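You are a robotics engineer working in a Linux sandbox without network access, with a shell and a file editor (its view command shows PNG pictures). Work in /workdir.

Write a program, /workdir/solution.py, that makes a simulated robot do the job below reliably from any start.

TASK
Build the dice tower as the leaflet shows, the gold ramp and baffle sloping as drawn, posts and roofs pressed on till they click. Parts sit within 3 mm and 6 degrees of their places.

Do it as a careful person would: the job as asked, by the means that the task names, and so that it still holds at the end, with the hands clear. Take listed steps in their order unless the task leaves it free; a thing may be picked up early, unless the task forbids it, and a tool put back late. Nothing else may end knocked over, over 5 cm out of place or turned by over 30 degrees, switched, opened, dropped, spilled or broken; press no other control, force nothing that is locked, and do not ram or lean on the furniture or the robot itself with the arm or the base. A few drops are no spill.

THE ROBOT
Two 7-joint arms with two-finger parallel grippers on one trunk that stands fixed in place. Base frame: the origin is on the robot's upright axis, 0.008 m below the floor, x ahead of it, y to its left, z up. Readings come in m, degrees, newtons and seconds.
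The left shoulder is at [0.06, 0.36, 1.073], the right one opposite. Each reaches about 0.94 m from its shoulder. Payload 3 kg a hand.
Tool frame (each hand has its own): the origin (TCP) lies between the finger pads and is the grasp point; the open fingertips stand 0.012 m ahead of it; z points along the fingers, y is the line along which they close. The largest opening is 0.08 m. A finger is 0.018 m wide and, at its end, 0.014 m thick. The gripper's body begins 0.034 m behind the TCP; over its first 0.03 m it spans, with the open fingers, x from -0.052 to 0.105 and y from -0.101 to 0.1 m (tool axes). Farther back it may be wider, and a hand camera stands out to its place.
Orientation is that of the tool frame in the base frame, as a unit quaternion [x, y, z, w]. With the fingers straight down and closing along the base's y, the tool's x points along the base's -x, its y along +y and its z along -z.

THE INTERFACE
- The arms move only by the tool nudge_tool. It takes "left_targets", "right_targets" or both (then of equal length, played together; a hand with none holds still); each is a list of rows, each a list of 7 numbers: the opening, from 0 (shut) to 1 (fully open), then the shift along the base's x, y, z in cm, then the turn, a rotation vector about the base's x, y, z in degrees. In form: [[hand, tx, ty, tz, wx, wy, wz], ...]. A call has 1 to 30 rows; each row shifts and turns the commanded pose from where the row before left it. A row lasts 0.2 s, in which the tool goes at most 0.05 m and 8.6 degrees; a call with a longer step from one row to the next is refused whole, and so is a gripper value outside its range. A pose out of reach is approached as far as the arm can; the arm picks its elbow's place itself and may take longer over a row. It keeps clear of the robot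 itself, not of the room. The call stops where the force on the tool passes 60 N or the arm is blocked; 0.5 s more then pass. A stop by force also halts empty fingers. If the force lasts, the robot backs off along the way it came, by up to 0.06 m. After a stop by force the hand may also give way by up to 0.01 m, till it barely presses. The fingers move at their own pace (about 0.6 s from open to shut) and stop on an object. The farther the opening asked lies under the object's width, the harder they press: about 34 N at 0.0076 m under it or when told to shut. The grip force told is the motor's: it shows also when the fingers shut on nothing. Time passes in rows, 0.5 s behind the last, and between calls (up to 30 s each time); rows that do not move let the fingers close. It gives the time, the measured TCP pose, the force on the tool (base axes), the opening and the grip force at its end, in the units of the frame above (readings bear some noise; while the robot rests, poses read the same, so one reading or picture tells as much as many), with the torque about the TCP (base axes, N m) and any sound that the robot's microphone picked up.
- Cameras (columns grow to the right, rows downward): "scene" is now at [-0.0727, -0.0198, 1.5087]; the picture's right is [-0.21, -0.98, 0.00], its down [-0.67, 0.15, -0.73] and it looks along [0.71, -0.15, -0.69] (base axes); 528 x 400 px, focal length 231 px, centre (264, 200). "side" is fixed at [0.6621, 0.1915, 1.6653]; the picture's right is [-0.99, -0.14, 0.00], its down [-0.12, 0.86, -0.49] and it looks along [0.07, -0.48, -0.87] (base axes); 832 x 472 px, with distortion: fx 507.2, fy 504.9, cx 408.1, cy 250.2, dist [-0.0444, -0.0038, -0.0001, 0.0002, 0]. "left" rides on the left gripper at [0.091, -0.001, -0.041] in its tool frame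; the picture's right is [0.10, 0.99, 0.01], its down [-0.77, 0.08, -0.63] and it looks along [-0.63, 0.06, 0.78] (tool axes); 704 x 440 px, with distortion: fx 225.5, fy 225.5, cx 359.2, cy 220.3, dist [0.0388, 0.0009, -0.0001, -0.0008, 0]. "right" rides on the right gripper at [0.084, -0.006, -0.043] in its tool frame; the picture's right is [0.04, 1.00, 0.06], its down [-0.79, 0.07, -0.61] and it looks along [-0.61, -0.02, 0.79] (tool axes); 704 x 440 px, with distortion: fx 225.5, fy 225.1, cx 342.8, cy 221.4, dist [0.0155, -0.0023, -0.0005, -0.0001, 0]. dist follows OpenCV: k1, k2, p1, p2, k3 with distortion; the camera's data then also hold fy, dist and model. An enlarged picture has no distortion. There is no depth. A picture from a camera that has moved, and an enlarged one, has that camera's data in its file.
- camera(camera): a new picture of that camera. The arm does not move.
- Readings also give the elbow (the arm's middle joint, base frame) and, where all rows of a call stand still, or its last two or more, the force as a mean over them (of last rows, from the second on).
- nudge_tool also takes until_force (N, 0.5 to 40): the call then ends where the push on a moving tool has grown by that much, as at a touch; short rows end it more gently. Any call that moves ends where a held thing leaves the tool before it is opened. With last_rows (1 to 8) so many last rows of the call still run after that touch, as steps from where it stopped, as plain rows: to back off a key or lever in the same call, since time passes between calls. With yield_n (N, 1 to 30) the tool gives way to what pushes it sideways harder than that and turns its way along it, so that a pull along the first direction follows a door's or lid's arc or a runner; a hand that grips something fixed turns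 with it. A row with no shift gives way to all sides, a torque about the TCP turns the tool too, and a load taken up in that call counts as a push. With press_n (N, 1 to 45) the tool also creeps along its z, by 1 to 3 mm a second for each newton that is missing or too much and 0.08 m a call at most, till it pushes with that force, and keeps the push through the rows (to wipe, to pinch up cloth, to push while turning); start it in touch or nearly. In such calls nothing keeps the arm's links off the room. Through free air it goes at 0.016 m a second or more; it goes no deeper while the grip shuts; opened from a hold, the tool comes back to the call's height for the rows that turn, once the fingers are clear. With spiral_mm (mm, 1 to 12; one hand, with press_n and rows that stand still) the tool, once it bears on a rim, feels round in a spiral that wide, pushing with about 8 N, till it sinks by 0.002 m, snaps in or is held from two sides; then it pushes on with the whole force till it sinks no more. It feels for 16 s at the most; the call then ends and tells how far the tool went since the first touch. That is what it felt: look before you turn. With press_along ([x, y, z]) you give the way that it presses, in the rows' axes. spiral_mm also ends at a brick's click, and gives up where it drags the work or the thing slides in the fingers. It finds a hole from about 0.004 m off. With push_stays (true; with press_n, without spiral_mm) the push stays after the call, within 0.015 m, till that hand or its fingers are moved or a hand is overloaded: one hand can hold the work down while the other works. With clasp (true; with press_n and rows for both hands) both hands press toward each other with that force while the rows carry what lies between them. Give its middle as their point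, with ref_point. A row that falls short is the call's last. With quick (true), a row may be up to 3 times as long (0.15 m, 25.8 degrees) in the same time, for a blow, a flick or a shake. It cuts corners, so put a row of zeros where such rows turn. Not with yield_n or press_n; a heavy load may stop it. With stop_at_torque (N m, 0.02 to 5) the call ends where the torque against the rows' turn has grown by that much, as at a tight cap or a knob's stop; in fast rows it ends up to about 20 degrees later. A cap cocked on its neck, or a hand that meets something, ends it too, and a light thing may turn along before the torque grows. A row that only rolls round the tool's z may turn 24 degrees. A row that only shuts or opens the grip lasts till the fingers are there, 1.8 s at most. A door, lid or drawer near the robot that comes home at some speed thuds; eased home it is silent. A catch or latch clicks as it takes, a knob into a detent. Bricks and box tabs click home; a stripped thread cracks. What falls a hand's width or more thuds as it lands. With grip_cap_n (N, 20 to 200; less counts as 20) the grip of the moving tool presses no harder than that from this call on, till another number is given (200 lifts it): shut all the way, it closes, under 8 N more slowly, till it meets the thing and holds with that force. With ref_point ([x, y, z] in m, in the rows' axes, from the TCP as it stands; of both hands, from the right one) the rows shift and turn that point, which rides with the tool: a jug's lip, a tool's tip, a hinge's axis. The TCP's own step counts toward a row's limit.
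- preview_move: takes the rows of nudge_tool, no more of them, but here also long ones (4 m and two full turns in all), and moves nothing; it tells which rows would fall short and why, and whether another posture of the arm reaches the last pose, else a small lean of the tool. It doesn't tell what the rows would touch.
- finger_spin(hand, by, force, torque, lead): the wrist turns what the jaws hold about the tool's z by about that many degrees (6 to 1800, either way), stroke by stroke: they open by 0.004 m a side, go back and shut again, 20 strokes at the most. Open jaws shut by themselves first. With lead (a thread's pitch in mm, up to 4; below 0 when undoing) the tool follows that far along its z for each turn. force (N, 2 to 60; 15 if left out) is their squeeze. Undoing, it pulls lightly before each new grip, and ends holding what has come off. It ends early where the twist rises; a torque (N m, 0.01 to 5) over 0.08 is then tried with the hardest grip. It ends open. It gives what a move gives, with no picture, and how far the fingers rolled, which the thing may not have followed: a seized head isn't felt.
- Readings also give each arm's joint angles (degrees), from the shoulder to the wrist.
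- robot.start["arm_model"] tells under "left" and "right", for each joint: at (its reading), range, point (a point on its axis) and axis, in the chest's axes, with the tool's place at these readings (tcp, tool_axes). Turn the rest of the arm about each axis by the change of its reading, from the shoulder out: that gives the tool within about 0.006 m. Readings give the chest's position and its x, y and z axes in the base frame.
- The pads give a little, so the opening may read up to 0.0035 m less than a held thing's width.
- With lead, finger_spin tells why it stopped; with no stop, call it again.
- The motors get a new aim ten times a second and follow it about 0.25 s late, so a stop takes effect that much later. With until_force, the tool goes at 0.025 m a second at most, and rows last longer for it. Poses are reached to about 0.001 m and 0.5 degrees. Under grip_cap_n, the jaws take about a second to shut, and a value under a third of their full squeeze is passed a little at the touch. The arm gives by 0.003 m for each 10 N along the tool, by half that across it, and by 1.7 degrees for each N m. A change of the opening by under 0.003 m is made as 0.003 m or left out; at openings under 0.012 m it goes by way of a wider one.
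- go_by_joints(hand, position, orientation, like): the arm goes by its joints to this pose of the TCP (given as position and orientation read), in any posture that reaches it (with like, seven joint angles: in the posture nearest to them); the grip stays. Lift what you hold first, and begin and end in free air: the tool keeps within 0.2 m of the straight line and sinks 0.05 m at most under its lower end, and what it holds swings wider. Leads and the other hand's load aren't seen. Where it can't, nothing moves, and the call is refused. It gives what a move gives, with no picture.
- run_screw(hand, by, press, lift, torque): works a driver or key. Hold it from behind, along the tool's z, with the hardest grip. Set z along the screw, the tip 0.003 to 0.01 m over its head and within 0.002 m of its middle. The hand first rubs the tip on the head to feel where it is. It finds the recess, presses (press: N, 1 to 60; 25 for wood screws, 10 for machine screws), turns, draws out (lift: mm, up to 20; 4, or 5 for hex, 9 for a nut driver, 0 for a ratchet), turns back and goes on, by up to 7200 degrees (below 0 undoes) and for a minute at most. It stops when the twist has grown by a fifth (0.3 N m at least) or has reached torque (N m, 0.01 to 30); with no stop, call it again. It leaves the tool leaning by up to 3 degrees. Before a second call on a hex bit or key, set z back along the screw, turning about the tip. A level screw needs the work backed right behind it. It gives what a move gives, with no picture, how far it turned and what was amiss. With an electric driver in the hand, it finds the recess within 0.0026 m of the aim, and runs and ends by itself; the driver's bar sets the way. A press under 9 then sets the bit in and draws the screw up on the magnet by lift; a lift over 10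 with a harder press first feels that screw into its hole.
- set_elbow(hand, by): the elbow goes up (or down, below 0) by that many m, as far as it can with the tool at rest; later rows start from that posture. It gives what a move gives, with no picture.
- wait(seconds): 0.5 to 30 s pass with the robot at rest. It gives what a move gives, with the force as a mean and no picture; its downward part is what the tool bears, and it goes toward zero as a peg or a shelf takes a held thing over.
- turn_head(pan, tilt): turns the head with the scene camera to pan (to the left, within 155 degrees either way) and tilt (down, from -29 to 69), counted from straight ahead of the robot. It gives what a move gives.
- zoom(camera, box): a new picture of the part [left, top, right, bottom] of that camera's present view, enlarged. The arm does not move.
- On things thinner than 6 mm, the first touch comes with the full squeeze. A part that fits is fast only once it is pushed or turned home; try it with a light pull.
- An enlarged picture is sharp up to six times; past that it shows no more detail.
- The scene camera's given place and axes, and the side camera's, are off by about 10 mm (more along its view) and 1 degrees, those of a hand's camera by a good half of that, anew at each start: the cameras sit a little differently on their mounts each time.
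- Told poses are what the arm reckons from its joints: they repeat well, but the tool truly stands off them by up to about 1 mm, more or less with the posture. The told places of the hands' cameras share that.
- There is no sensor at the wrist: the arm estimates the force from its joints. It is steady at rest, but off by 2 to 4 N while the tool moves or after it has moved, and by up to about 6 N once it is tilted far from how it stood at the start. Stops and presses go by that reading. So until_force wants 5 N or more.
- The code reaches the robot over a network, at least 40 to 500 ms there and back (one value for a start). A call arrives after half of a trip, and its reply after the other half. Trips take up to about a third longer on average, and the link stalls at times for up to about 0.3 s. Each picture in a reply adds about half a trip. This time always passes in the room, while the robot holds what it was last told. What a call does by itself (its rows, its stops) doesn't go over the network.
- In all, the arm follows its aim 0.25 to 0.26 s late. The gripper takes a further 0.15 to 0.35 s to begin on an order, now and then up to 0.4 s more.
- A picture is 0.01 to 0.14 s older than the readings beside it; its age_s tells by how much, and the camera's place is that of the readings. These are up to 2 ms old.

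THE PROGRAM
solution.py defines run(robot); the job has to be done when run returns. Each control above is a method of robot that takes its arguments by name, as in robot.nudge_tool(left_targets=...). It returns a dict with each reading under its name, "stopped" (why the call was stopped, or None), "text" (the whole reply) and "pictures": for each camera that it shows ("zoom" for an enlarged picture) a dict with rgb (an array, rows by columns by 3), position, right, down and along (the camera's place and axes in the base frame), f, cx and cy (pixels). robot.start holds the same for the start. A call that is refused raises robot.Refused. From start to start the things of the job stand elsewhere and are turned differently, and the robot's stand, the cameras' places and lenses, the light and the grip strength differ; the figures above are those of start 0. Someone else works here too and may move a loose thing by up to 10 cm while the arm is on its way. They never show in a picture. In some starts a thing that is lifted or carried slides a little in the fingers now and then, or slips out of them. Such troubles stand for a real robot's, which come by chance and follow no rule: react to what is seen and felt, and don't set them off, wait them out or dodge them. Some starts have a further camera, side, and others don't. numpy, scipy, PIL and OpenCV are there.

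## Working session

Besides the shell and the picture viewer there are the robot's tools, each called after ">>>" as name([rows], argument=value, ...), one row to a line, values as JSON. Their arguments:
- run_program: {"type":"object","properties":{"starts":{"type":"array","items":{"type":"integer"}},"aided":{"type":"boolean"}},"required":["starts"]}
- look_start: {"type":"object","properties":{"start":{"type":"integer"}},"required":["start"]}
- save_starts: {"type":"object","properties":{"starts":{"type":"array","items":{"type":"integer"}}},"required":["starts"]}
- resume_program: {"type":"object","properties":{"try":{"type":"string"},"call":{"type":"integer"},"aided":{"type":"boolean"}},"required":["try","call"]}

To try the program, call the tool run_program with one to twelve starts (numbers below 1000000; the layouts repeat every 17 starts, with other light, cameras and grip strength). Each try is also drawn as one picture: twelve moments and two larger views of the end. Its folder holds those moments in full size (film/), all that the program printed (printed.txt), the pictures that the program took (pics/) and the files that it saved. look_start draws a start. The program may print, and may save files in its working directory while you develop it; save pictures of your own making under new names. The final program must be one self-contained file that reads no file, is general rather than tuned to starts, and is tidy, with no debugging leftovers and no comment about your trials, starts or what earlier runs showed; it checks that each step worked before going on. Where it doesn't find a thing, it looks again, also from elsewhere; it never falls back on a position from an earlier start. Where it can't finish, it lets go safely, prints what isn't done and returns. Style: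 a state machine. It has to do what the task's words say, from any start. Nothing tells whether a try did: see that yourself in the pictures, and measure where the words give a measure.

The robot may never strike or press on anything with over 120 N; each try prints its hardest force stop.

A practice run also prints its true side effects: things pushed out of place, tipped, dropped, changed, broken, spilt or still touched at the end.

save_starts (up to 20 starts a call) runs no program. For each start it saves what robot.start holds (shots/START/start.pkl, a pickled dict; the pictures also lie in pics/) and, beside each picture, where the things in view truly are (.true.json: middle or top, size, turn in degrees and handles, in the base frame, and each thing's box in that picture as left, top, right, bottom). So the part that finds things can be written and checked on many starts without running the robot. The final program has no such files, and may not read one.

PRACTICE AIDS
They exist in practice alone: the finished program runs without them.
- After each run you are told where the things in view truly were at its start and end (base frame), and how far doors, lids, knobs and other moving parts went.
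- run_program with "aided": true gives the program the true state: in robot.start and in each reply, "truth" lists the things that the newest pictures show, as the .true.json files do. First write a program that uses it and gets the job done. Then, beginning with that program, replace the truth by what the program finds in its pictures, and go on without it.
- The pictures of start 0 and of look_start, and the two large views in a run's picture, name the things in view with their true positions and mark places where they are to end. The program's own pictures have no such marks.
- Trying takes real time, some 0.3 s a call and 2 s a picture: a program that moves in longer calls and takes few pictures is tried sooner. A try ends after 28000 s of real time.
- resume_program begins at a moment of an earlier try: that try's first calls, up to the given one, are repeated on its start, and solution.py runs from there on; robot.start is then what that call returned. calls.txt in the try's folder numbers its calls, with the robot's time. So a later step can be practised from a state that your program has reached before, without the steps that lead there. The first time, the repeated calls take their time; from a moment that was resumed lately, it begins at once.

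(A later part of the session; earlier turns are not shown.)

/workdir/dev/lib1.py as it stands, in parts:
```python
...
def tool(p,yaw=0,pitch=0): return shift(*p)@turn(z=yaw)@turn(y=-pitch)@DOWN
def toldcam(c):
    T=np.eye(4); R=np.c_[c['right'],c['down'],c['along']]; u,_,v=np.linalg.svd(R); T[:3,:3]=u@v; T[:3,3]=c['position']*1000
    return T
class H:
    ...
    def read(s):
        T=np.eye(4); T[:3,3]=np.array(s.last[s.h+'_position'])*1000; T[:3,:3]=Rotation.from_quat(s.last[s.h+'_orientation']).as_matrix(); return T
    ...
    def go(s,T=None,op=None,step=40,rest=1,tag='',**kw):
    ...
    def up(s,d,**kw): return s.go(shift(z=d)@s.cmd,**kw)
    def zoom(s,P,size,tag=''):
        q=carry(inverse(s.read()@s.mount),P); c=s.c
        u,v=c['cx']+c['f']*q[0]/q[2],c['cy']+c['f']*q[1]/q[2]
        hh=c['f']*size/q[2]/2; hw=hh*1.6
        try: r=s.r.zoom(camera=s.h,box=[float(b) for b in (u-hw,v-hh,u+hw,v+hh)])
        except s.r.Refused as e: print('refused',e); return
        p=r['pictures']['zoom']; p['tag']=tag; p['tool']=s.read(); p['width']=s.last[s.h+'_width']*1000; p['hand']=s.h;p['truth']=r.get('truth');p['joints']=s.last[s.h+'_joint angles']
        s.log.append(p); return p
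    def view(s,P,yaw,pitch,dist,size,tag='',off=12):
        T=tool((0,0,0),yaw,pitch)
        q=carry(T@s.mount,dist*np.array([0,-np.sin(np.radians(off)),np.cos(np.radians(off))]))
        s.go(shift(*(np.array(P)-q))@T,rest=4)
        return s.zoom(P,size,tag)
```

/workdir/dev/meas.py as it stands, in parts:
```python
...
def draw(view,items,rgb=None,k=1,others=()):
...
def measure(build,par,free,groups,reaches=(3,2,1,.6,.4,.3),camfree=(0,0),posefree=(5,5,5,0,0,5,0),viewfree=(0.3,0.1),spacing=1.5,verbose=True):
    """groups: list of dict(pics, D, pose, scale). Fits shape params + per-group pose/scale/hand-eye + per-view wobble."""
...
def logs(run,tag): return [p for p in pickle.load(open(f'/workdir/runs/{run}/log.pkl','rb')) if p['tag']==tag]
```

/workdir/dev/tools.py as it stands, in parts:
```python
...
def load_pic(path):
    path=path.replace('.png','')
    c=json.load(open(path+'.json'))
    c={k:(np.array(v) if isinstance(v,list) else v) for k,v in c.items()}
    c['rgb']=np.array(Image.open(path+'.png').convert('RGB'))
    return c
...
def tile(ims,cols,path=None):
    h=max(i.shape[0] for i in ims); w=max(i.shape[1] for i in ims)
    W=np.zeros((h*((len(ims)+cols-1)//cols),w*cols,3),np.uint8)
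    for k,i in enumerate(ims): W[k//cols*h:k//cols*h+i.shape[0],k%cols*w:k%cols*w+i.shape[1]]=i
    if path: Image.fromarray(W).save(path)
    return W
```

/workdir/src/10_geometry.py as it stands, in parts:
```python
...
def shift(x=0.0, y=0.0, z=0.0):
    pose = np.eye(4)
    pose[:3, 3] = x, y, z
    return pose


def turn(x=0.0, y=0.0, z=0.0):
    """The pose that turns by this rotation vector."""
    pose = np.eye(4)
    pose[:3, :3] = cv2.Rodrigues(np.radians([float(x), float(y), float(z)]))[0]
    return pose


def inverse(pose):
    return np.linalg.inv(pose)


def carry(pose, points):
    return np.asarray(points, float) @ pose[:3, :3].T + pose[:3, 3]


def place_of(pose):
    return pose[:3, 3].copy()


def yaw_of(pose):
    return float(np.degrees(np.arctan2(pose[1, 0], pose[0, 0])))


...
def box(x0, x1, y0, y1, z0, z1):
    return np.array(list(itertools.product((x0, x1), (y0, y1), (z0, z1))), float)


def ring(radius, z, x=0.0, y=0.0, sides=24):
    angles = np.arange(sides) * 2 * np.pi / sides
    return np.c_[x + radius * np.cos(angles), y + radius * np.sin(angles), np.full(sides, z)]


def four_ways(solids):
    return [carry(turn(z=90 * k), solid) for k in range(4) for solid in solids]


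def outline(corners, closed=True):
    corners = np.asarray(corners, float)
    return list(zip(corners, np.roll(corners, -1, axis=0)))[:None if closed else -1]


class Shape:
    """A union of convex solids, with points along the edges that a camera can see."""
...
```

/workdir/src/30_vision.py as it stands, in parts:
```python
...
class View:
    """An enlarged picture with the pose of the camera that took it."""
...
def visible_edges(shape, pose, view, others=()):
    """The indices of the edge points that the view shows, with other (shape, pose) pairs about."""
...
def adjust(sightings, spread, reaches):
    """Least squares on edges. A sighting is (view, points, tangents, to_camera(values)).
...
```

View /workdir/v/a.png

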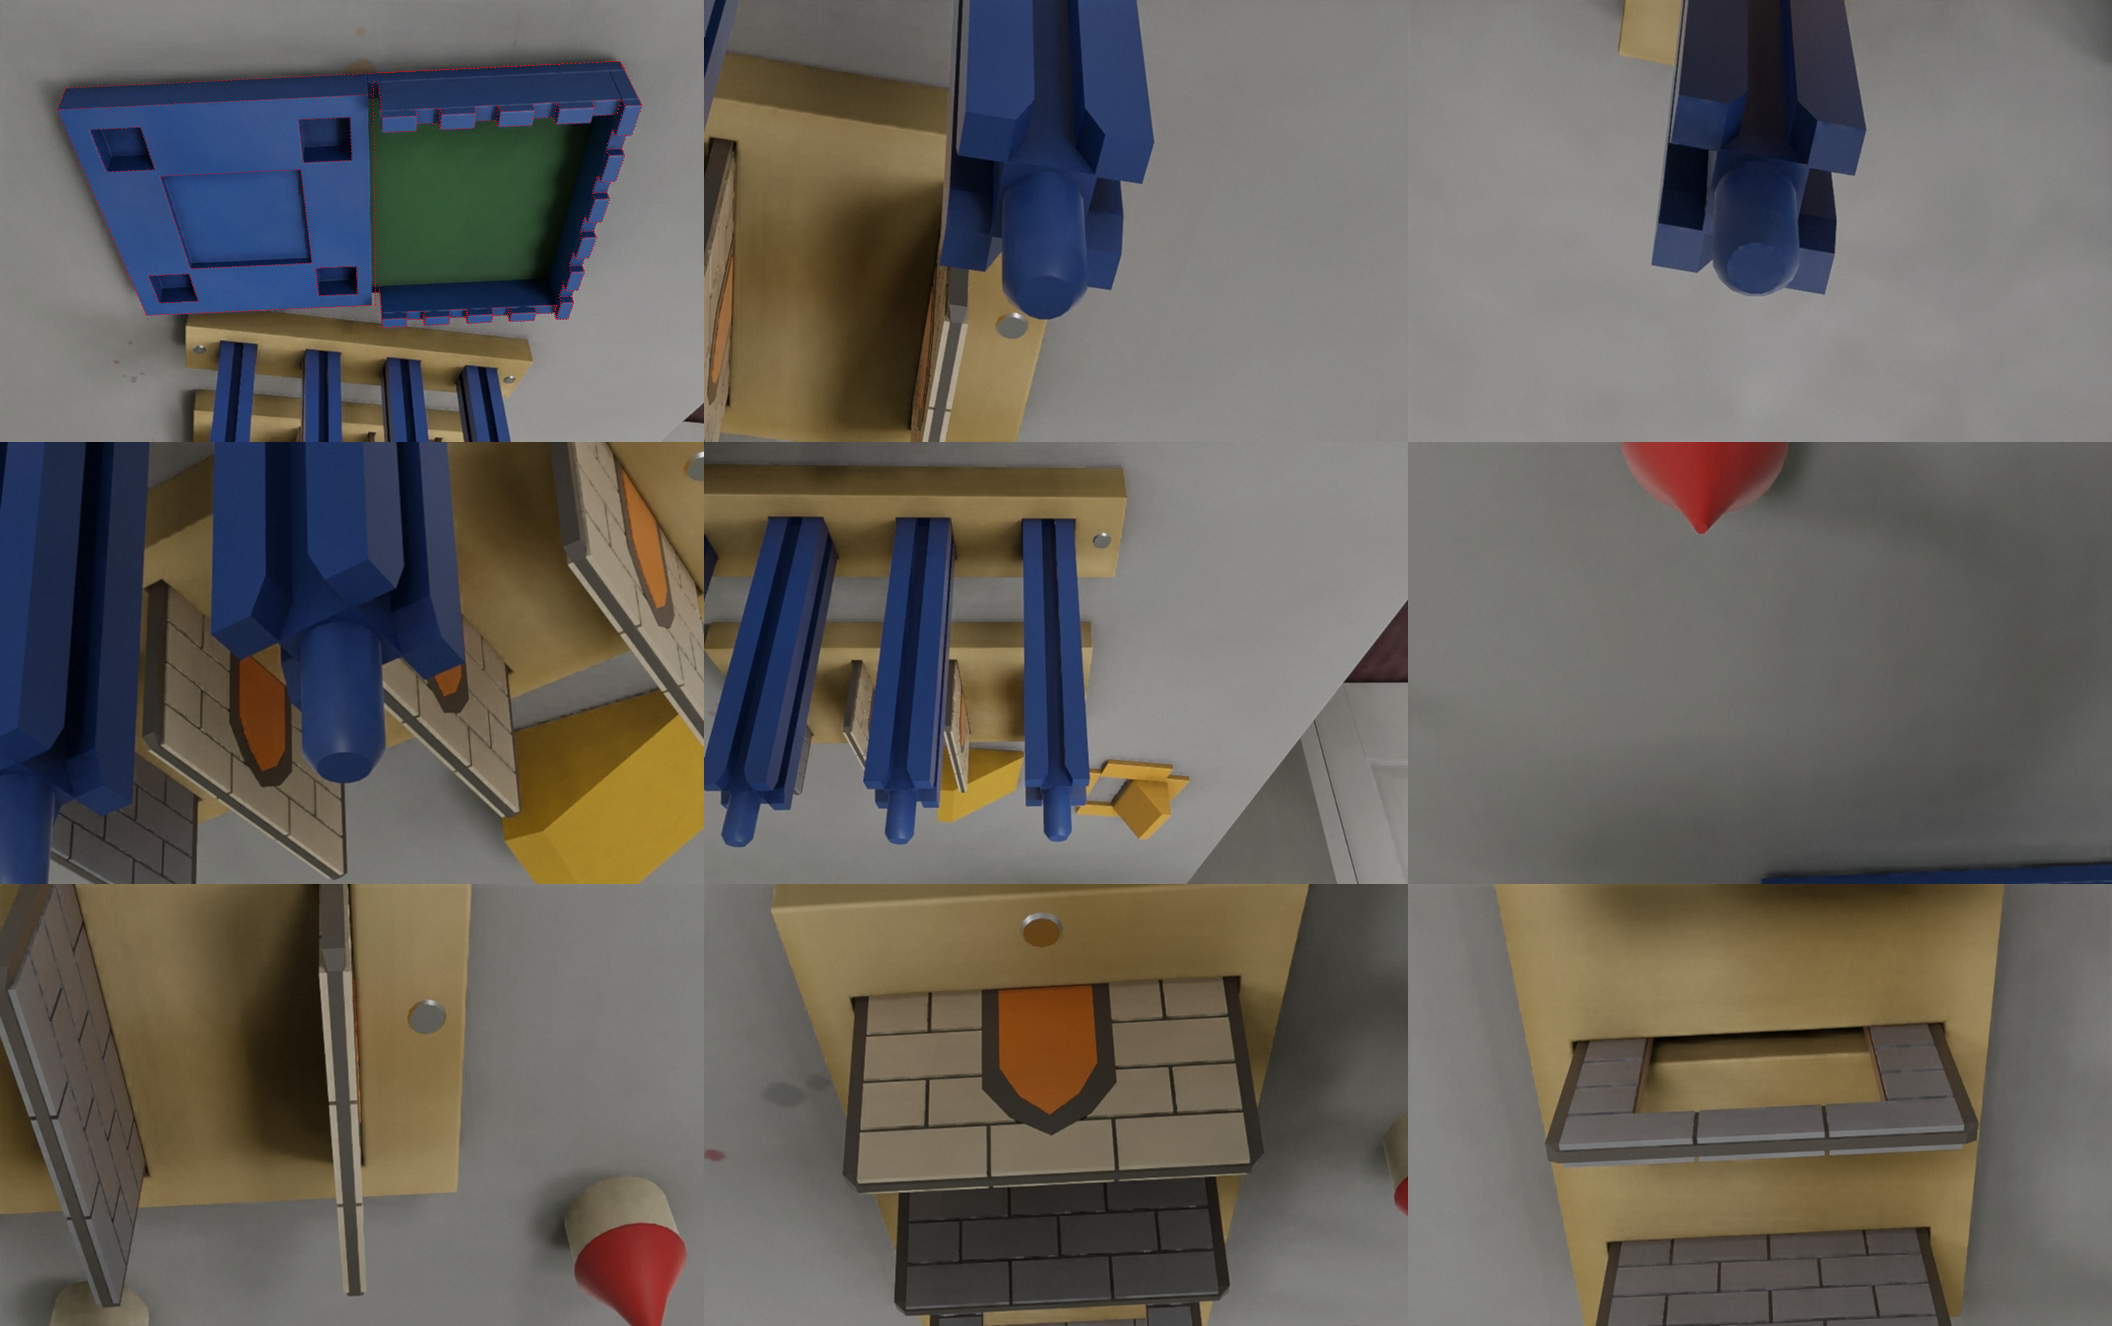

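```bash
cd /workdir && export OMP_NUM_THREADS=1 OPENBLAS_NUM_THREADS=1 && cat > dev/m3.py <<'E'
from meas import *
from m_court import rectm
DP=pickle.load(open('dev/court2.pkl','rb'))
def old(ns): return [load_pic(f'runs/005_start0/pics/{n}_zoom') for n in ns]
def groups(ns,tags,pose):
    return [dict(pics=p,D=d[0],pose=pose,scale=.977) for p,d in zip([old(ns),sum([logs('007_start17',t) for t in tags],[]),sum([logs('007_start34',t) for t in tags],[])],DP) if p]
def post(h,g,g2,zs,zc,a,a2,r,r2,zt,zp):
    rib=np.vstack([box(g,h,g,h,20,zc),box(g2,h,g2,h,zs,zs)])
    return four_ways([rib])+[np.vstack([box(-a,a,-a,a,20,zc),box(-a2,a2,-a2,a2,zs,zs)]),np.vstack([ring(r,zs),ring(r,zp),ring(r2,zt)])],[]
def wall(w,t,H,cw,ch,t2,bw,row,j1,j2):
    so=[np.vstack([box(-t,t,-w,w,12,H-ch),box(-t2,t2,cw-w,w-cw,H,H)])]; mk=[]
    for x in(-t,t):
        for k in (1,2,3): mk+=outline([(x,-bw,H-k*row),(x,-12,H-k*row)],False)+outline([(x,bw,H-k*row),(x,12,H-k*row)],False)
        for s in(-1,1): mk+=outline([(x,s*bw,14),(x,s*bw,H-ch)],False)+outline([(x,s*j1,H-row),(x,s*j1,H-ch)],False)+outline([(x,s*j2,H-row),(x,s*j2,H-2*row)],False)
    return so,mk
def crown(h,t,o,c,r,a,b,l,zw,zm,mw):
    so=four_ways([box(o,h,-h,h,0,t),box(a,b,-l,l,t,zw),box(a,b,-l,mw-l,zw,zm),box(a,b,l-mw,l,zw,zm),box(a,b,-mw/2,mw/2,zw,zm)])
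    return so,sum([outline(q) for q in four_ways([ring(r,t,c,c)])],[])
def rack(l,w,h,b): return [box(-l,l,-w,w,b,h)],[]
if __name__=='__main__':
    ims=[]
    def add(b,par,g,idx):
        S=Shape(*b(**par),scale=.977,spacing=.7)
        for i in idx: ims.append(draw(g['views'][i],[(S,g['pose'])],g['pics'][i]['rgb']))
    G=groups(['032','035','039','043'],['post','postfull'],shift(705,-192,752)@turn(z=-14.3))
    par=dict(h=9,g=2.4,g2=3.9,zs=115,zc=111.5,a=4.3,a2=3,r=3.5,r2=2,zt=129,zp=126)
    par=measure(post,par,[k for k in par if k!='zt'],G,reaches=(2,1.5,1,.6,.4,.3,.2)); add(post,par,G[1],[3]);add(post,par,G[0],[1])
    G=groups([],['wall'],shift(616,-551,752)@turn(z=-14.3))
    par=dict(w=33.3,t=2,H=50,cw=1.5,ch=3,t2=.8,bw=31,row=10,j1=10.4,j2=20.8)
    par=measure(wall,par,[k for k in par if k!='H'],G,reaches=(1.5,1,.6,.4,.3,.2),posefree=(5,5,5,1,3,3,0)); add(wall,par,G[0],[1,3])
    G=groups(['047','050','054'],['crown'],shift(697,-770,748)@turn(z=-31))
    par=dict(h=52,t=4,o=26,c=38,r=4.2,a=45,b=51,l=22,zw=13,zm=19,mw=10)
    par=measure(crown,par,[k for k in par if k!='zm'],G); add(crown,par,G[0],[1])
    G=groups(['058','061','065'],['rack'],shift(678.5,-566.5,748)@turn(z=-14))
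    par=measure(rack,dict(l=92,w=42,h=16,b=0),['l','w','h','b'],G,reaches=(6,4,3,2,1,.5),posefree=(5,5,0,0,0,3,0)); add(rack,par,G[1],[0])
    G=groups(['012','024'],['postfull'],shift(767.8,-207.3,748)@turn(z=-14))
    for g,r in zip(G[1:],['007_start17','007_start34']): g['pics']+=logs(r,'court')[7:8]+logs(r,'court')[:2]
    par=measure(rack,dict(l=92,w=18,h=16,b=0),['l','w','h','b'],G,reaches=(6,4,3,2,1,.5),posefree=(5,5,0,0,0,3,0))
    tile(ims,3,'v/a.png')
E
time python3 dev/m3.py
```

```text
found 0.93 medabs 0.11 {'h': 9.03, 'g': 2.45, 'g2': 4.28, 'zs': 114.97, 'zc': 110.95, 'a': 4.96, 'a2': 4.54, 'r': 4.03, 'r2': 2.61, 'zt': 129.0, 'zp': 126.14}
 pose [ 705.74 -191.05  751.73] yaw -13.88 tilt 0.00 scale 0.9770 D [-6.86  3.96  4.9 ] [-0.01  0.3  -0.27] wob rms [0.12 0.14 0.07 0.08 0.06 0.02]
 pose [ 705.7  -191.96  752.15] yaw -14.07 tilt 0.00 scale 0.9770 D [ 0.65 -1.92  7.63] [-0.51 -0.15  0.22] wob rms [0.13 0.22 0.22 0.04 0.04 0.05]
 pose [ 705.78 -191.99  751.55] yaw -13.91 tilt 0.00 scale 0.9770 D [-0.36 -6.46  7.86] [-0.02  0.23 -0.3 ] wob rms [0.15 0.13 0.12 0.03 0.06 0.03]
found 0.93 medabs 0.20 {'w': 32.97, 't': 2.06, 'H': 50.0, 'cw': 1.45, 'ch': 0.63, 't2': 1.04, 'bw': 30.69, 'row': 9.92, 'j1': 10.32, 'j2': 20.35}
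 pose [ 616.22 -551.43  751.72] yaw -14.05 tilt 0.13 scale 0.9770 D [ 0.65 -1.92  7.63] [-0.51 -0.15  0.22] wob rms [0.3  0.27 0.11 0.05 0.09 0.04]
 pose [ 616.3  -551.19  751.33] yaw -13.94 tilt 0.08 scale 0.9770 D [-0.36 -6.46  7.86] [-0.02  0.23 -0.3 ] wob rms [0.24 0.2  0.21 0.02 0.03 0.03]
found 0.95 medabs 0.19 {'h': 52.19, 't': 4.96, 'o': 27.19, 'c': 38.19, 'r': 4.7, 'a': 46.35, 'b': 52.13, 'l': 21.95, 'zw': 13.96, 'zm': 19.0, 'mw': 9.78}
 pose [ 698.08 -769.99  746.87] yaw -30.43 tilt 0.00 scale 0.9770 D [-6.86  3.96  4.9 ] [-0.01  0.3  -0.27] wob rms [0.14 0.36 0.18 0.09 0.19 0.01]
 pose [ 697.36 -770.71  747.71] yaw -30.60 tilt 0.00 scale 0.9770 D [ 0.65 -1.92  7.63] [-0.51 -0.15  0.22] wob rms [0.41 0.43 0.14 0.06 0.09 0.05]
 pose [ 697.19 -770.44  746.86] yaw -30.54 tilt 0.00 scale 0.9770 D [-0.36 -6.46  7.86] [-0.02  0.23 -0.3 ] wob rms [0.4  0.42 0.08 0.04 0.09 0.04]
found 0.86 medabs 0.13 {'l': 89.37, 'w': 42.1, 'h': 15.19, 'b': 0.05}
 pose [ 679.89 -566.01  748.  ] yaw -13.85 tilt 0.00 scale 0.9770 D [-6.86  3.96  4.9 ] [-0.01  0.3  -0.27] wob rms [0.71 0.13 0.32 0.09 0.17 0.01]
 pose [ 680.32 -567.3   748.  ] yaw -14.00 tilt 0.00 scale 0.9770 D [ 0.65 -1.92  7.63] [-0.51 -0.15  0.22] wob rms [0.19 0.2  0.77 0.14 0.21 0.06]
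 pose [ 680.28 -567.04  748.  ] yaw -13.92 tilt 0.00 scale 0.9770 D [-0.36 -6.46  7.86] [-0.02  0.23 -0.3 ] wob rms [0.26 0.23 0.33 0.11 0.06 0.01]
found 0.85 medabs 0.10 {'l': 92.94, 'w': 18.1, 'h': 15.29, 'b': 0.02}
 pose [ 768.28 -206.06  748.  ] yaw -13.85 tilt 0.00 scale 0.9770 D [-6.86  3.96  4.9 ] [-0.01  0.3  -0.27] wob rms [0.03 0.16 0.06 0.1  0.03 0.02]
 pose [ 768.51 -207.38  748.  ] yaw -14.03 tilt 0.00 scale 0.9770 D [ 0.65 -1.92  7.63] [-0.51 -0.15  0.22] wob rms [0.27 0.15 0.18 0.03 0.03 0.02]
 pose [ 768.21 -207.51  748.  ] yaw -13.93 tilt 0.00 scale 0.9770 D [-0.36 -6.46  7.86] [-0.02  0.23 -0.3 ] wob rms [0.1  0.03 0.17 0.05 0.03 0.02]
real	0m23.987s
user	0m23.387s
sys	0m0.669s
```

View /workdir/v/a.png

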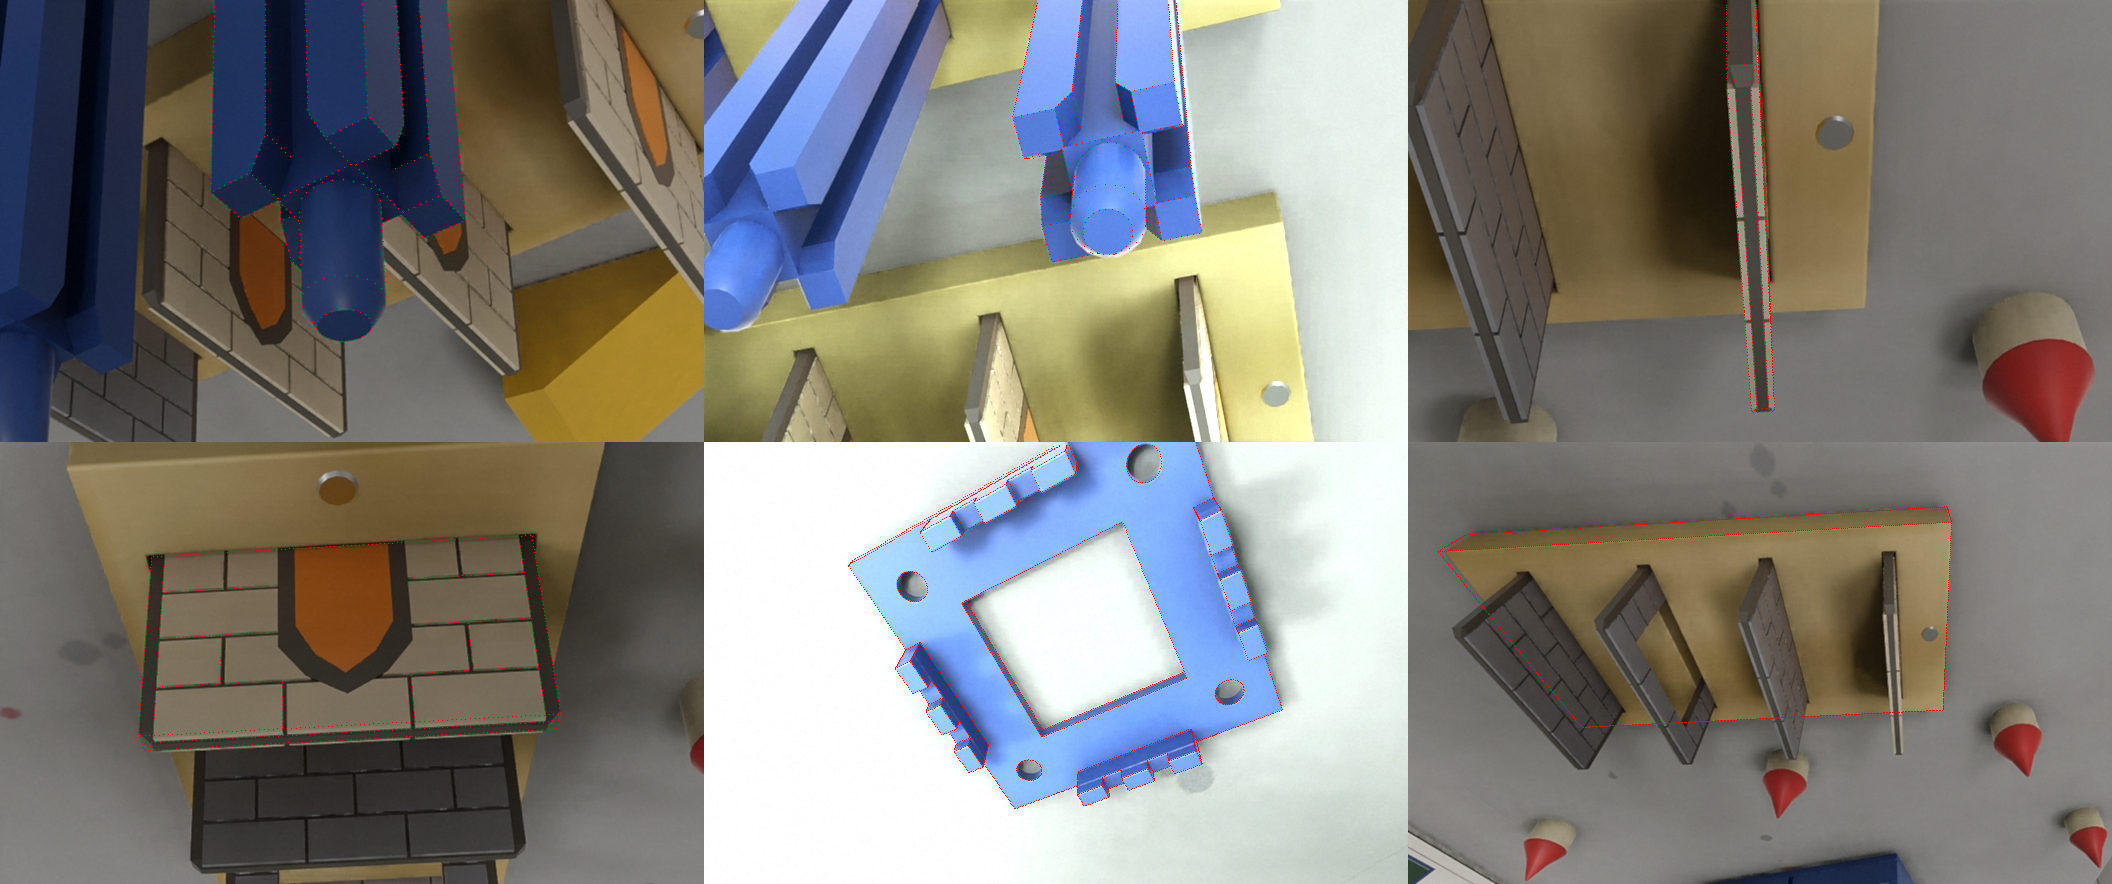

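```bash
cd /workdir && python3 - <<'E'
import re
s=open('dev/lib1.py').read()
s=s.replace("        try: r=s.r.zoom","        hh=min(hh,219);hw=hh*1.6;u=np.clip(u,hw,704-hw-.01);v=np.clip(v,hh,440-hh-.01)\n        try: r=s.r.zoom")
open('dev/lib1.py','w').write(s)
E
cat > dev/lib2.py <<'E'
def rectm(x,y,a,b,z): return outline([(x-a,y-b,z),(x+a,y-b,z),(x+a,y+b,z),(x-a,y+b,z)])
def court(h=56,c=38,s=9.3,px=27.5,py=25.5,x0=-146,x1=-58,t=6,zw=10,zm=14,zf=-10,zb=-14,mw=12,m0=-58,mp=20):
    so=[box(-h,h,-h,h,zb,0),box(x0,-h,-h,h,zb,zf),box(x0,x0+t,-h,h,zb,zw)]
    for sg in(-1,1):
        so.append(box(x0,x1,sg*h,sg*(h-t),zb,zw))
        for k in range(4): so.append(box(m0-k*mp-mw,m0-k*mp,sg*h,sg*(h-t),zw,zm))
    for k in range(6):
        y=-h+k*(2*h-mw)/5; so.append(box(x0,x0+t,y,y+mw,zw,zm))
    mk=rectm(0,0,px,py,0)
    for a in(-c,c):
        for b in(-c,c): mk+=rectm(a,b,s,s,0)
    return so,mk
def fit1(S,pose,v,reaches=(4,3,2,1,.5,.3),spread=(5,5,1,.1,.1,5)):
    for k in range(2):
        i=visible_edges(S,pose,v); f=lambda x,p=pose:shift(*x[:3])@p@turn(*x[3:])
        x,m=adjust([(v,S.points[i],S.tangents[i],lambda x:inverse(v.pose)@f(x))],spread,reaches); pose=f(x)
    print('fit',place_of(pose).round(2),round(yaw_of(pose),2),m[0].mean().round(2)); return pose
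E
cat src/10_geometry.py src/30_vision.py dev/lib1.py dev/lib2.py > solution.py; cat >> solution.py <<'E'
def run(robot):
    L=H(robot,'left');R=H(robot,'right'); k=.977
    D=shift(.65,-1.92,7.63)@turn(-.51,-.15,.22); S=Shape(*court(),scale=k)
    L.go(tool([700,150,980]))
    R.go(tool([700,-400,980]))
    for h in(L,R):
        for op in (80,40,10):
            h.go(op=op,rest=4); h.zoom(carry(h.read(),(0,0,-5)),75 if op>50 else 50,'fingers')
    for yaw,pitch in [(-90,10),(0,-20),(0,25),(90,10)]:
        R.view([545,-362,762],yaw,pitch,170,80,'roof')
    C=shift(813.5,-309.8,763.6)@turn(z=-.5)
    g=C@tool([-68*k,-53*k,10])
    R.go(shift(z=140)@g,op=22); R.go(g,step=20); R.go(op=0,rest=3,tag='grip court')
    M=shift(-70,-30)@C@turn(z=-10)@inverse(C)
    R.go(M@g,step=5,tag='slid'); R.go(op=22,rest=3); R.up(130)
    C=M@C
    p=R.view(carry(C,(-20,0,0)),0,0,220,150,'court'); C=fit1(S,C,View(p,toldcam(p)@D))
    for d in (.2,.2,.2,-.2,-.2,-.2,.5,.5,-.5,-.5,1,-1):
        R.go(shift(d,d,d)@R.cmd,tag='small %g'%d)
    for n,(a,b) in enumerate([(38,38),(38,-38),(-38,38),(-38,-38)]):
        P=shift(705.7,-192,752)@turn(z=-14)@shift(43*n)
        G=tool([0,0,104],0,0)
        R.go(shift(z=70)@P@G,op=36); R.go(P@G,step=15); R.go(P@G@inverse(R.read())@R.cmd); R.go(op=0,rest=3,tag='grip post')
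        R.up(30,step=6); R.up(130)
        if n==0:
            R.go(tool([600,-150,1050],0,0)); L.view([600,-150,990],-90,50,250,170,'heldpost'); L.zoom([600,-150,950],45,'heldpost'); L.go(tool([600,200,1000]))
        T=C@shift(a*k,b*k,0)@G
        R.go(shift(z=135)@T); R.go(shift(z=3)@T,step=20)
        for i in range(2): R.go(shift(z=3)@T@inverse(R.read())@R.cmd)
        R.zoom(carry(C,(a*k,b*k,10)),70,'over')
        R.up(-6,step=.7,until_force=8,tag='enter')
        R.up(-12,step=.7,until_force=10,tag='down')
        R.go(press_n=20,rest=4,tag='press20'); R.go(press_n=40,rest=4,tag='press40')
        R.zoom(carry(C,(a*k,b*k,50)),140,'in')
        R.go(op=36,rest=3); R.up(70)
    p=R.view(carry(C,(-20,0,0)),0,0,280,200,'court'); C=fit1(S,C,View(p,toldcam(p)@D),(1,.5,.3))
    print([t for t in p['truth'] if 'post' in t['name']])
    for n,side,edge in [(2,180,0),(1,-90,1),(3,90,1)]:
        W=shift(616.2,-551.4,751.7)@turn(z=-14)@shift(43*n)
        G=tool([0,0,49+2],90,0) if not edge else tool([0,0,49],0,0)
        R.go(shift(z=150)@W@G,op=78 if edge else 16); R.go(W@G,step=20); R.go(W@G@inverse(R.read())@R.cmd); R.go(op=0,rest=3,tag='grip wall')
        R.up(30,step=6); R.up(130)
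        T=C@turn(z=side)@shift(38*k,0,105*k)@turn(z=180 if side==180 else 0)@G
        R.go(shift(z=40)@T); R.go(shift(z=3)@T,step=20)
        for i in range(2): R.go(shift(z=3)@T@inverse(R.read())@R.cmd)
        R.zoom(carry(R.read(),(0,0,35)),110,'overwall')
        R.up(-10,step=.7,until_force=8,tag='enter')
        R.up(-14 if edge else -100,step=2,until_force=8,tag='down')
        R.zoom(carry(R.read(),(0,0,35)),110,'inwall')
        robot.zoom(camera='scene',box=[230,150,350,240])
        R.go(op=78 if edge else 16,rest=4,tag='release'); R.up(110)
        p=R.zoom(carry(C,(0,0,40)),150,'after')
        print([(t['centre'],t['foot_top_z']) for t in p['truth'] if 'wall' in t['name'] and abs(t['centre'][1]+.33)<.08])
    pickle.dump(R.log+L.log,open('log.pkl','wb'))
    print(' '*1500)
E
```

```text
(no output)
```

>>> run_program(starts=[17], aided=true)

```text
start 17: the program ran to its end; ended at 277 s after 176 calls; force stops 0; side effects: none; picture: runs/008_start17/film.png
truly, at the start (base frame, m): tower courtyard middle [0.769, -0.309, 0.762], turned -90.0 degrees; dice ramp middle [0.793, -0.009, 0.763], turned -112.0 degrees; gate wall middle [0.699, -0.572, 0.776], turned 76.0 degrees; window wall middle [0.616, -0.551, 0.776], turned -104.0 degrees; plain wall middle [0.658, -0.561, 0.776], turned -104.0 degrees; window wall middle [0.729, -0.095, 0.776], turned -104.0 degrees; plain wall middle [0.741, -0.582, 0.776], turned -104.0 degrees; window wall middle [0.771, -0.105, 0.776], turned 76.0 degrees; plain wall middle [0.854, -0.126, 0.776], turned -104.0 degrees; window wall middle [0.813, -0.115, 0.776], turned -104.0 degrees; dice baffle middle [0.705, 0.052, 0.762], turned -115.0 degrees; battlement crown middle [0.697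, -0.77, 0.757], turned -121.0 degrees; grooved post middle [0.705, -0.192, 0.814], turned -104.0 degrees; grooved post middle [0.747, -0.202, 0.814], turned -104.0 degrees; grooved post middle [0.789, -0.212, 0.814], turned -104.0 degrees; grooved post middle [0.83, -0.223, 0.814], turned -104.0 degrees
truly, at the end (base frame, m): tower courtyard middle [0.703, -0.332, 0.762], turned -100.0 degrees; dice ramp middle [0.793, -0.009, 0.763], turned -112.0 degrees; gate wall middle [0.665, -0.328, 0.757], turned 78.0 degrees; window wall middle [0.616, -0.551, 0.776], turned -104.0 degrees; plain wall middle [0.637, -0.473, 0.749], turned -91.0 degrees; window wall middle [0.729, -0.095, 0.776], turned -104.0 degrees; plain wall middle [0.623, -0.137, 0.749], turned 124.0 degrees; window wall middle [0.771, -0.105, 0.776], turned 76.0 degrees; plain wall middle [0.854, -0.126, 0.776], turned -104.0 degrees; window wall middle [0.813, -0.115, 0.776], turned -104.0 degrees; dice baffle middle [0.705, 0.052, 0.762], turned -115.0 degrees; battlement crown middle [0.697, -0.77, 0.757], turned -121.0 degrees; grooved post middle [0.79, -0.31, 0.816], turned -101.0 degrees; grooved post middle [0.776, -0.383, 0.816], turned -100.0 degrees; grooved post middle [0.747, -0.302, 0.813], turned -100.0 degrees; grooved post middle [0.733, -0.375, 0.813], turned -101.0 degrees
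 the tool changed by as much as was asked; the commanded pose now lies on the row's line, as far along as the tool got ["stopped in row 8 (right hand): the force on the tool changed by as much as was asked; the commanded pose now lies on the row's line, as far along as the tool got"]
down right t 272.9 p [ 754.3 -301.9  916.2] err [ 0.3  0.  14.1] [-0.   0.4 -0.2] F [-1.4, -0.7, 2.2] w 0.0637 33.9 stopped in row 4 (right hand): the force on the tool changed by as much as was asked; the commanded pose now lies on the row's line, as far along as the tool got ["stopped in row 4 (right hand): the force on the tool changed by as much as was asked; the commanded pose now lies on the row's line, as far along as the tool got"]
release right t 275.2 p [ 753.2 -301.5  916.3] err [-1.1  0.4  0.1] [-0.  -0.2  0. ] F [0.8, 0.2, 0.6] w 0.0777 0.0  
 right t 276.6 p [ 753.6 -301.4 1026.1] err [-0.7  0.5 -0.1] [0.1 0.2 0.5] F [-0.1, 0.3, 0.3] w 0.0777 0.1  
[([0.665, -0.328, 0.757], [0.755, 0.759])]
```

```bash
cd /workdir; d=$(ls -d runs/* | tail -1); echo $d; grep -v "^ \(right\|left\).*  $" $d/printed.txt | cut -c1-420
```

```text
runs/008_start17
grip court right t 40.4 p [ 746.8 -360.7  775.6] err [0.2 0.3 2. ] [ 0.   0.1 -0.1] F [0.4, -1.8, 0.4] w 0.0059 34.0  
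slid right t 44.4 p [ 669.  -377.3  774.5] err [0.3 1.3 0.9] [ 0.   0.2 -0.1] F [4.3, 1.0, -0.6] w 0.0059 33.7  
fit [ 744.2  -338.8   763.42] -10.68 0.89
small 0.2 right t 50.9 p [ 713.8 -338.1  920.7] err [-0.3  0.7  1.1] [ 0.1  0.1 -0.2] F [-0.1, -2.0, -1.0] w 0.0217 0.1  
small 0.2 right t 51.9 p [ 713.8 -338.1  920.7] err [-0.5  0.5  0.9] [ 0.1  0.1 -0.2] F [-0.1, -1.9, -1.0] w 0.0217 0.0  
small 0.2 right t 52.9 p [ 713.7 -338.1  920.7] err [-0.8  0.3  0.7] [ 0.1  0.1 -0.2] F [0.0, -2.0, -1.0] w 0.0217 0.0  
small -0.2 right t 53.9 p [ 713.7 -338.1  920.7] err [-0.6  0.5  0.9] [ 0.1  0.1 -0.2] F [-0.1, -1.9, -0.9] w 0.0217 0.0  
small -0.2 right t 55.0 p [ 713.7 -338.1  920.7] err [-0.4  0.7  1.1] [ 0.1  0.1 -0.2] F [-0.1, -2.0, -0.8] w 0.0217 0.0  
small -0.2 right t 56.0 p [ 713.8 -338.1  920.7] err [-0.1  0.9  1.3] [ 0.1  0.1 -0.2] F [-0.2, -1.8, -0.9] w 0.0217 0.0  
small 0.5 right t 57.0 p [ 713.8 -338.1  920.7] err [-0.6  0.4  0.8] [ 0.1  0.1 -0.2] F [-0.2, -2.0, -0.8] w 0.0217 0.0  
small 0.5 right t 58.0 p [ 714.8 -337.4  921.7] err [-0.1  0.6  1.3] [ 0.1  0.1 -0.2] F [-0.4, -2.5, -1.1] w 0.0217 0.1  
small -0.5 right t 59.0 p [ 713.9 -337.6  921.2] err [-0.5  0.9  1.3] [ 0.1  0.1 -0.2] F [0.4, -0.8, -0.9] w 0.0217 0.1  
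small -0.5 right t 60.0 p [ 714.  -338.3  921. ] err [0.1 0.7 1.6] [ 0.1  0.1 -0.2] F [1.5, -1.2, 0.4] w 0.0217 0.0  
small 1 right t 61.0 p [ 714.1 -337.6  921. ] err [-0.8  0.4  0.6] [ 0.1  0.1 -0.2] F [0.4, -1.2, -0.8] w 0.0217 0.1  
small -1 right t 62.0 p [ 714.  -338.6  921.1] err [0.1 0.4 1.7] [ 0.1  0.1 -0.2] F [0.1, -1.3, -0.1] w 0.0217 0.1  
grip post right t 68.4 p [ 705.8 -192.7  856. ] err [-0.8  0.4  1.5] [ 0.1 -0.1 -0. ] F [0.3, 0.8, 1.6] w 0.0175 34.0  
enter right t 90.4 p [ 787.2 -308.6  863.3] err [-0.3  1.4  0.3] [-0.2 -0.1 -0.2] F [0.8, -1.4, 0.0] w 0.0175 33.8  
down right t 93.8 p [ 787.4 -308.6  859.6] err [-0.1  1.4  8.6] [-0.1  0.2 -0.2] F [0.3, -0.7, 1.3] w 0.0175 34.3 stopped in row 14 (right hand): the force on the tool changed by as much as was asked; the commanded pose now lies on the row's line, as far along as the tool got ["stopped in row 14 (right hand): the force on the tool changed by as much as was asked; the commanded pose now lies on the row's line, as far 
press20 right t 95.4 p [ 788.4 -308.4  859. ] err [ 1.   0.2 -0.6] [-0.  -0.1  0. ] F [-2.9, -0.6, 20.9] w 0.0175 33.8  
press40 right t 97.0 p [ 788.9 -309.2  858. ] err [ 0.5 -0.8 -1. ] [ 0.1 -0.6  0. ] F [-10.6, -3.3, 39.4] w 0.0175 33.6  ['heard: snap']
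grip post right t 107.0 p [ 747.2 -202.4  855.8] err [-0.5  0.  -0.6] [0.  0.  0.4] F [0.4, -0.9, 2.3] w 0.0175 34.2  
enter right t 119.4 p [ 774.2 -382.3  864.8] err [-0.   0.6 -0.8] [-0.2 -0.1  0.4] F [-0.3, 0.7, 1.2] w 0.0175 33.7  
down right t 123.8 p [ 774.5 -382.2  859. ] err [0.3 0.7 5.4] [-0.2 -0.1  0.4] F [-1.8, -0.6, 1.0] w 0.0175 34.0 stopped in row 18 (right hand): the force on the tool changed by as much as was asked; the commanded pose now lies on the row's line, as far along as the tool got ["stopped in row 18 (right hand): the force on the tool changed by as much as was asked; the commanded pose now lies on the row's line, as far a
press20 right t 125.4 p [ 774.7 -382.1  858.8] err [ 0.2  0.1 -0.2] [0. 0. 0.] F [-3.8, 0.0, 19.6] w 0.0175 34.2  
press40 right t 127.0 p [ 775.9 -382.4  857.6] err [ 1.2 -0.3 -1.2] [-0.2 -0.8 -0.1] F [-10.6, -0.5, 39.0] w 0.0175 33.2  ['heard: snap']
grip post right t 138.3 p [ 789.2 -212.7  855.3] err [ 0.4 -1.1 -0.7] [ 0.   0.2 -0.5] F [-0.2, -0.5, -1.4] w 0.0175 34.0  
enter right t 150.3 p [ 714.5 -296.1  867. ] err [ 0.3 -1.4  1.9] [-0.1  0.4 -0.3] F [-1.1, 1.2, 5.9] w 0.0175 33.9  
down right t 152.8 p [ 714.9 -296.2  866.8] err [ 0.7 -1.5 13.7] [-0.1  0.3 -0.3] F [-0.6, 0.7, 1.4] w 0.0175 33.8 stopped in row 10 (right hand): the force on the tool changed by as much as was asked; the commanded pose now lies on the row's line, as far along as the tool got ["stopped in row 10 (right hand): the force on the tool changed by as much as was asked; the commanded pose now lies on the row's line, as far
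press20 right t 154.4 p [ 716.1 -295.9  866.9] err [1.2 0.3 0.1] [-0.1  0.  -0. ] F [-1.7, -1.6, 20.8] w 0.0175 34.1  
press40 right t 156.1 p [ 719.8 -296.2  865.9] err [ 3.7 -0.3 -1. ] [-0.1 -0.9  0. ] F [0.1, -3.2, 40.8] w 0.0175 34.6  
grip post right t 166.5 p [ 830.9 -223.1  856.2] err [ 0.1 -0.5  0.2] [ 0.2 -0.1  0.2] F [0.6, -1.3, 0.5] w 0.0175 34.1  
enter right t 178.9 p [ 700.8 -368.3  867.7] err [ 0.7 -0.6  3. ] [-0.1  0.4  0. ] F [-2.7, -0.4, 7.1] w 0.0175 33.8  
down right t 181.2 p [ 701.  -368.3  867.6] err [ 0.2  0.  11.9] [-0.  -0.1  0. ] F [0.2, -0.8, 2.0] w 0.0175 33.7 stopped in row 8 (right hand): the force on the tool changed by as much as was asked; the commanded pose now lies on the row's line, as far along as the tool got ["stopped in row 8 (right hand): the force on the tool changed by as much as was asked; the commanded pose now lies on the row's line, as far a
press20 right t 182.8 p [ 702.3 -368.3  867.4] err [ 1.3  0.  -0.2] [0. 0. 0.] F [-0.4, -2.8, 19.8] w 0.0175 33.5  
press40 right t 184.4 p [ 705.5 -369.2  866.9] err [ 3.2 -0.9 -0.5] [-0.1 -0.9 -0.1] F [-0.6, -4.0, 39.3] w 0.0175 33.7  
fit [ 746.73 -338.66  761.15] -10.46 0.16
[{'name': 'grooved post', 'centre': [0.79, -0.31, 0.816], 'size': [0.018, 0.018, 0.126], 'yaw': -101.0, 'tilt': 0, 'foot_top_z': [0.753, 0.879]}, {'name': 'grooved post', 'centre': [0.776, -0.383, 0.816], 'size': [0.018, 0.018, 0.126], 'yaw': -100.0, 'tilt': 0, 'foot_top_z': [0.753, 0.879]}, {'name': 'grooved post', 'centre': [0.747, -0.302, 0.813], 'size': [0.018, 0.018, 0.126], 'yaw': -101.0, 'tilt': 33, 'foot_top_
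grip wall right t 198.4 p [ 699.2 -572.6  802.2] err [-0.4 -0.1 -0.3] [ 0.2 -0.   0.2] F [-0.3, 1.1, 1.3] w 0.0032 34.1  
enter right t 211.3 p [ 709.1 -331.8  907.2] err [-1.  -0.  -0.6] [-0.  -0.   0.3] F [0.1, 1.5, 1.5] w 0.0032 33.9  
down right t 221.5 p [ 708.1 -330.8  824.2] err [-2.   1.  16.4] [0.2 0.8 0.5] F [-1.2, 1.2, -0.6] w 0.0032 34.1 stopped in row 15 (right hand): the force on the tool changed by as much as was asked; the commanded pose now lies on the row's line, as far along as the tool got ["stopped in row 15 (right hand): the force on the tool changed by as much as was asked; the commanded pose now lies on the row's line, as far a
release right t 223.8 p [ 709.9 -331.4  824.2] err [ 1.8 -0.6  0. ] [-0.1 -0.7 -0.3] F [-0.9, 0.4, 0.1] w 0.0161 0.1  
[([0.664, -0.328, 0.757], [0.755, 0.759])]
grip wall right t 233.8 p [ 658.7 -562.   801. ] err [ 1.6 -1.1  0.5] [-0.8 -0.  -0.5] F [-0.5, 0.2, 1.5] w 0.0637 33.8  
enter right t 245.6 p [ 739.7 -375.   915.6] err [ 1.  -1.  10.9] [ 0.1  0.3 -0.2] F [1.1, 0.1, 1.4] w 0.0637 34.2 stopped in row 7 (right hand): the force on the tool changed by as much as was asked; the commanded pose now lies on the row's line, as far along as the tool got ["stopped in row 7 (right hand): the force on the tool changed by as much as was asked; the commanded pose now lies on the row's line, as far a
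down right t 247.1 p [ 740.1 -375.1  914.9] err [ 0.4 -0.1 13.3] [0.1 0.1 0.1] F [-0.2, -0.7, 1.5] w 0.0637 33.9 stopped in row 4 (right hand): the force on the tool changed by as much as was asked; the commanded pose now lies on the row's line, as far along as the tool got ["stopped in row 4 (right hand): the force on the tool changed by as much as was asked; the commanded pose now lies on the row's line, as far alo
release right t 249.4 p [ 740.1 -375.1  914.9] err [0. 0. 0.] [0. 0. 0.] F [0.0, -0.8, 1.0] w 0.0777 0.0  
[([0.665, -0.328, 0.757], [0.755, 0.759])]
grip wall right t 259.1 p [ 741.  -582.4  801.2] err [-0.7 -0.4  0.2] [-0.1 -0.1 -0.4] F [-0.6, -0.1, -0.8] w 0.0637 34.2  
enter right t 271.5 p [ 754.  -301.9  916.1] err [ 0.6 -1.4 11.6] [ 0.1 -0.8 -0.4] F [-0.8, -1.1, 3.0] w 0.0637 33.9 stopped in row 8 (right hand): the force on the tool changed by as much as was asked; the commanded pose now lies on the row's line, as far along as the tool got ["stopped in row 8 (right hand): the force on the tool changed by as much as was asked; the commanded pose now lies on the row's line, as far
down right t 272.9 p [ 754.3 -301.9  916.2] err [ 0.3  0.  14.1] [-0.   0.4 -0.2] F [-1.4, -0.7, 2.2] w 0.0637 33.9 stopped in row 4 (right hand): the force on the tool changed by as much as was asked; the commanded pose now lies on the row's line, as far along as the tool got ["stopped in row 4 (right hand): the force on the tool changed by as much as was asked; the commanded pose now lies on the row's line, as far 
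release right t 275.2 p [ 753.2 -301.5  916.3] err [-1.1  0.4  0.1] [-0.  -0.2  0. ] F [0.8, 0.2, 0.6] w 0.0777 0.0  
[([0.665, -0.328, 0.757], [0.755, 0.759])]
                                                                                                                                                                                                                                                                                                                                                                                                                                    
```

```bash
cd /workdir && cat > dev/s1.py <<'E'
from meas import *
r='008_start17'
ims=[p['rgb'] for p in logs(r,'heldpost')[1:]+logs(r,'over')[2:4]+logs(r,'roof')[2:3]+[logs(r,'fingers')[i] for i in (0,1)]]
tile(ims,3,'v/a.png')
E
python3 dev/s1.py
```

```text
(no output)
```

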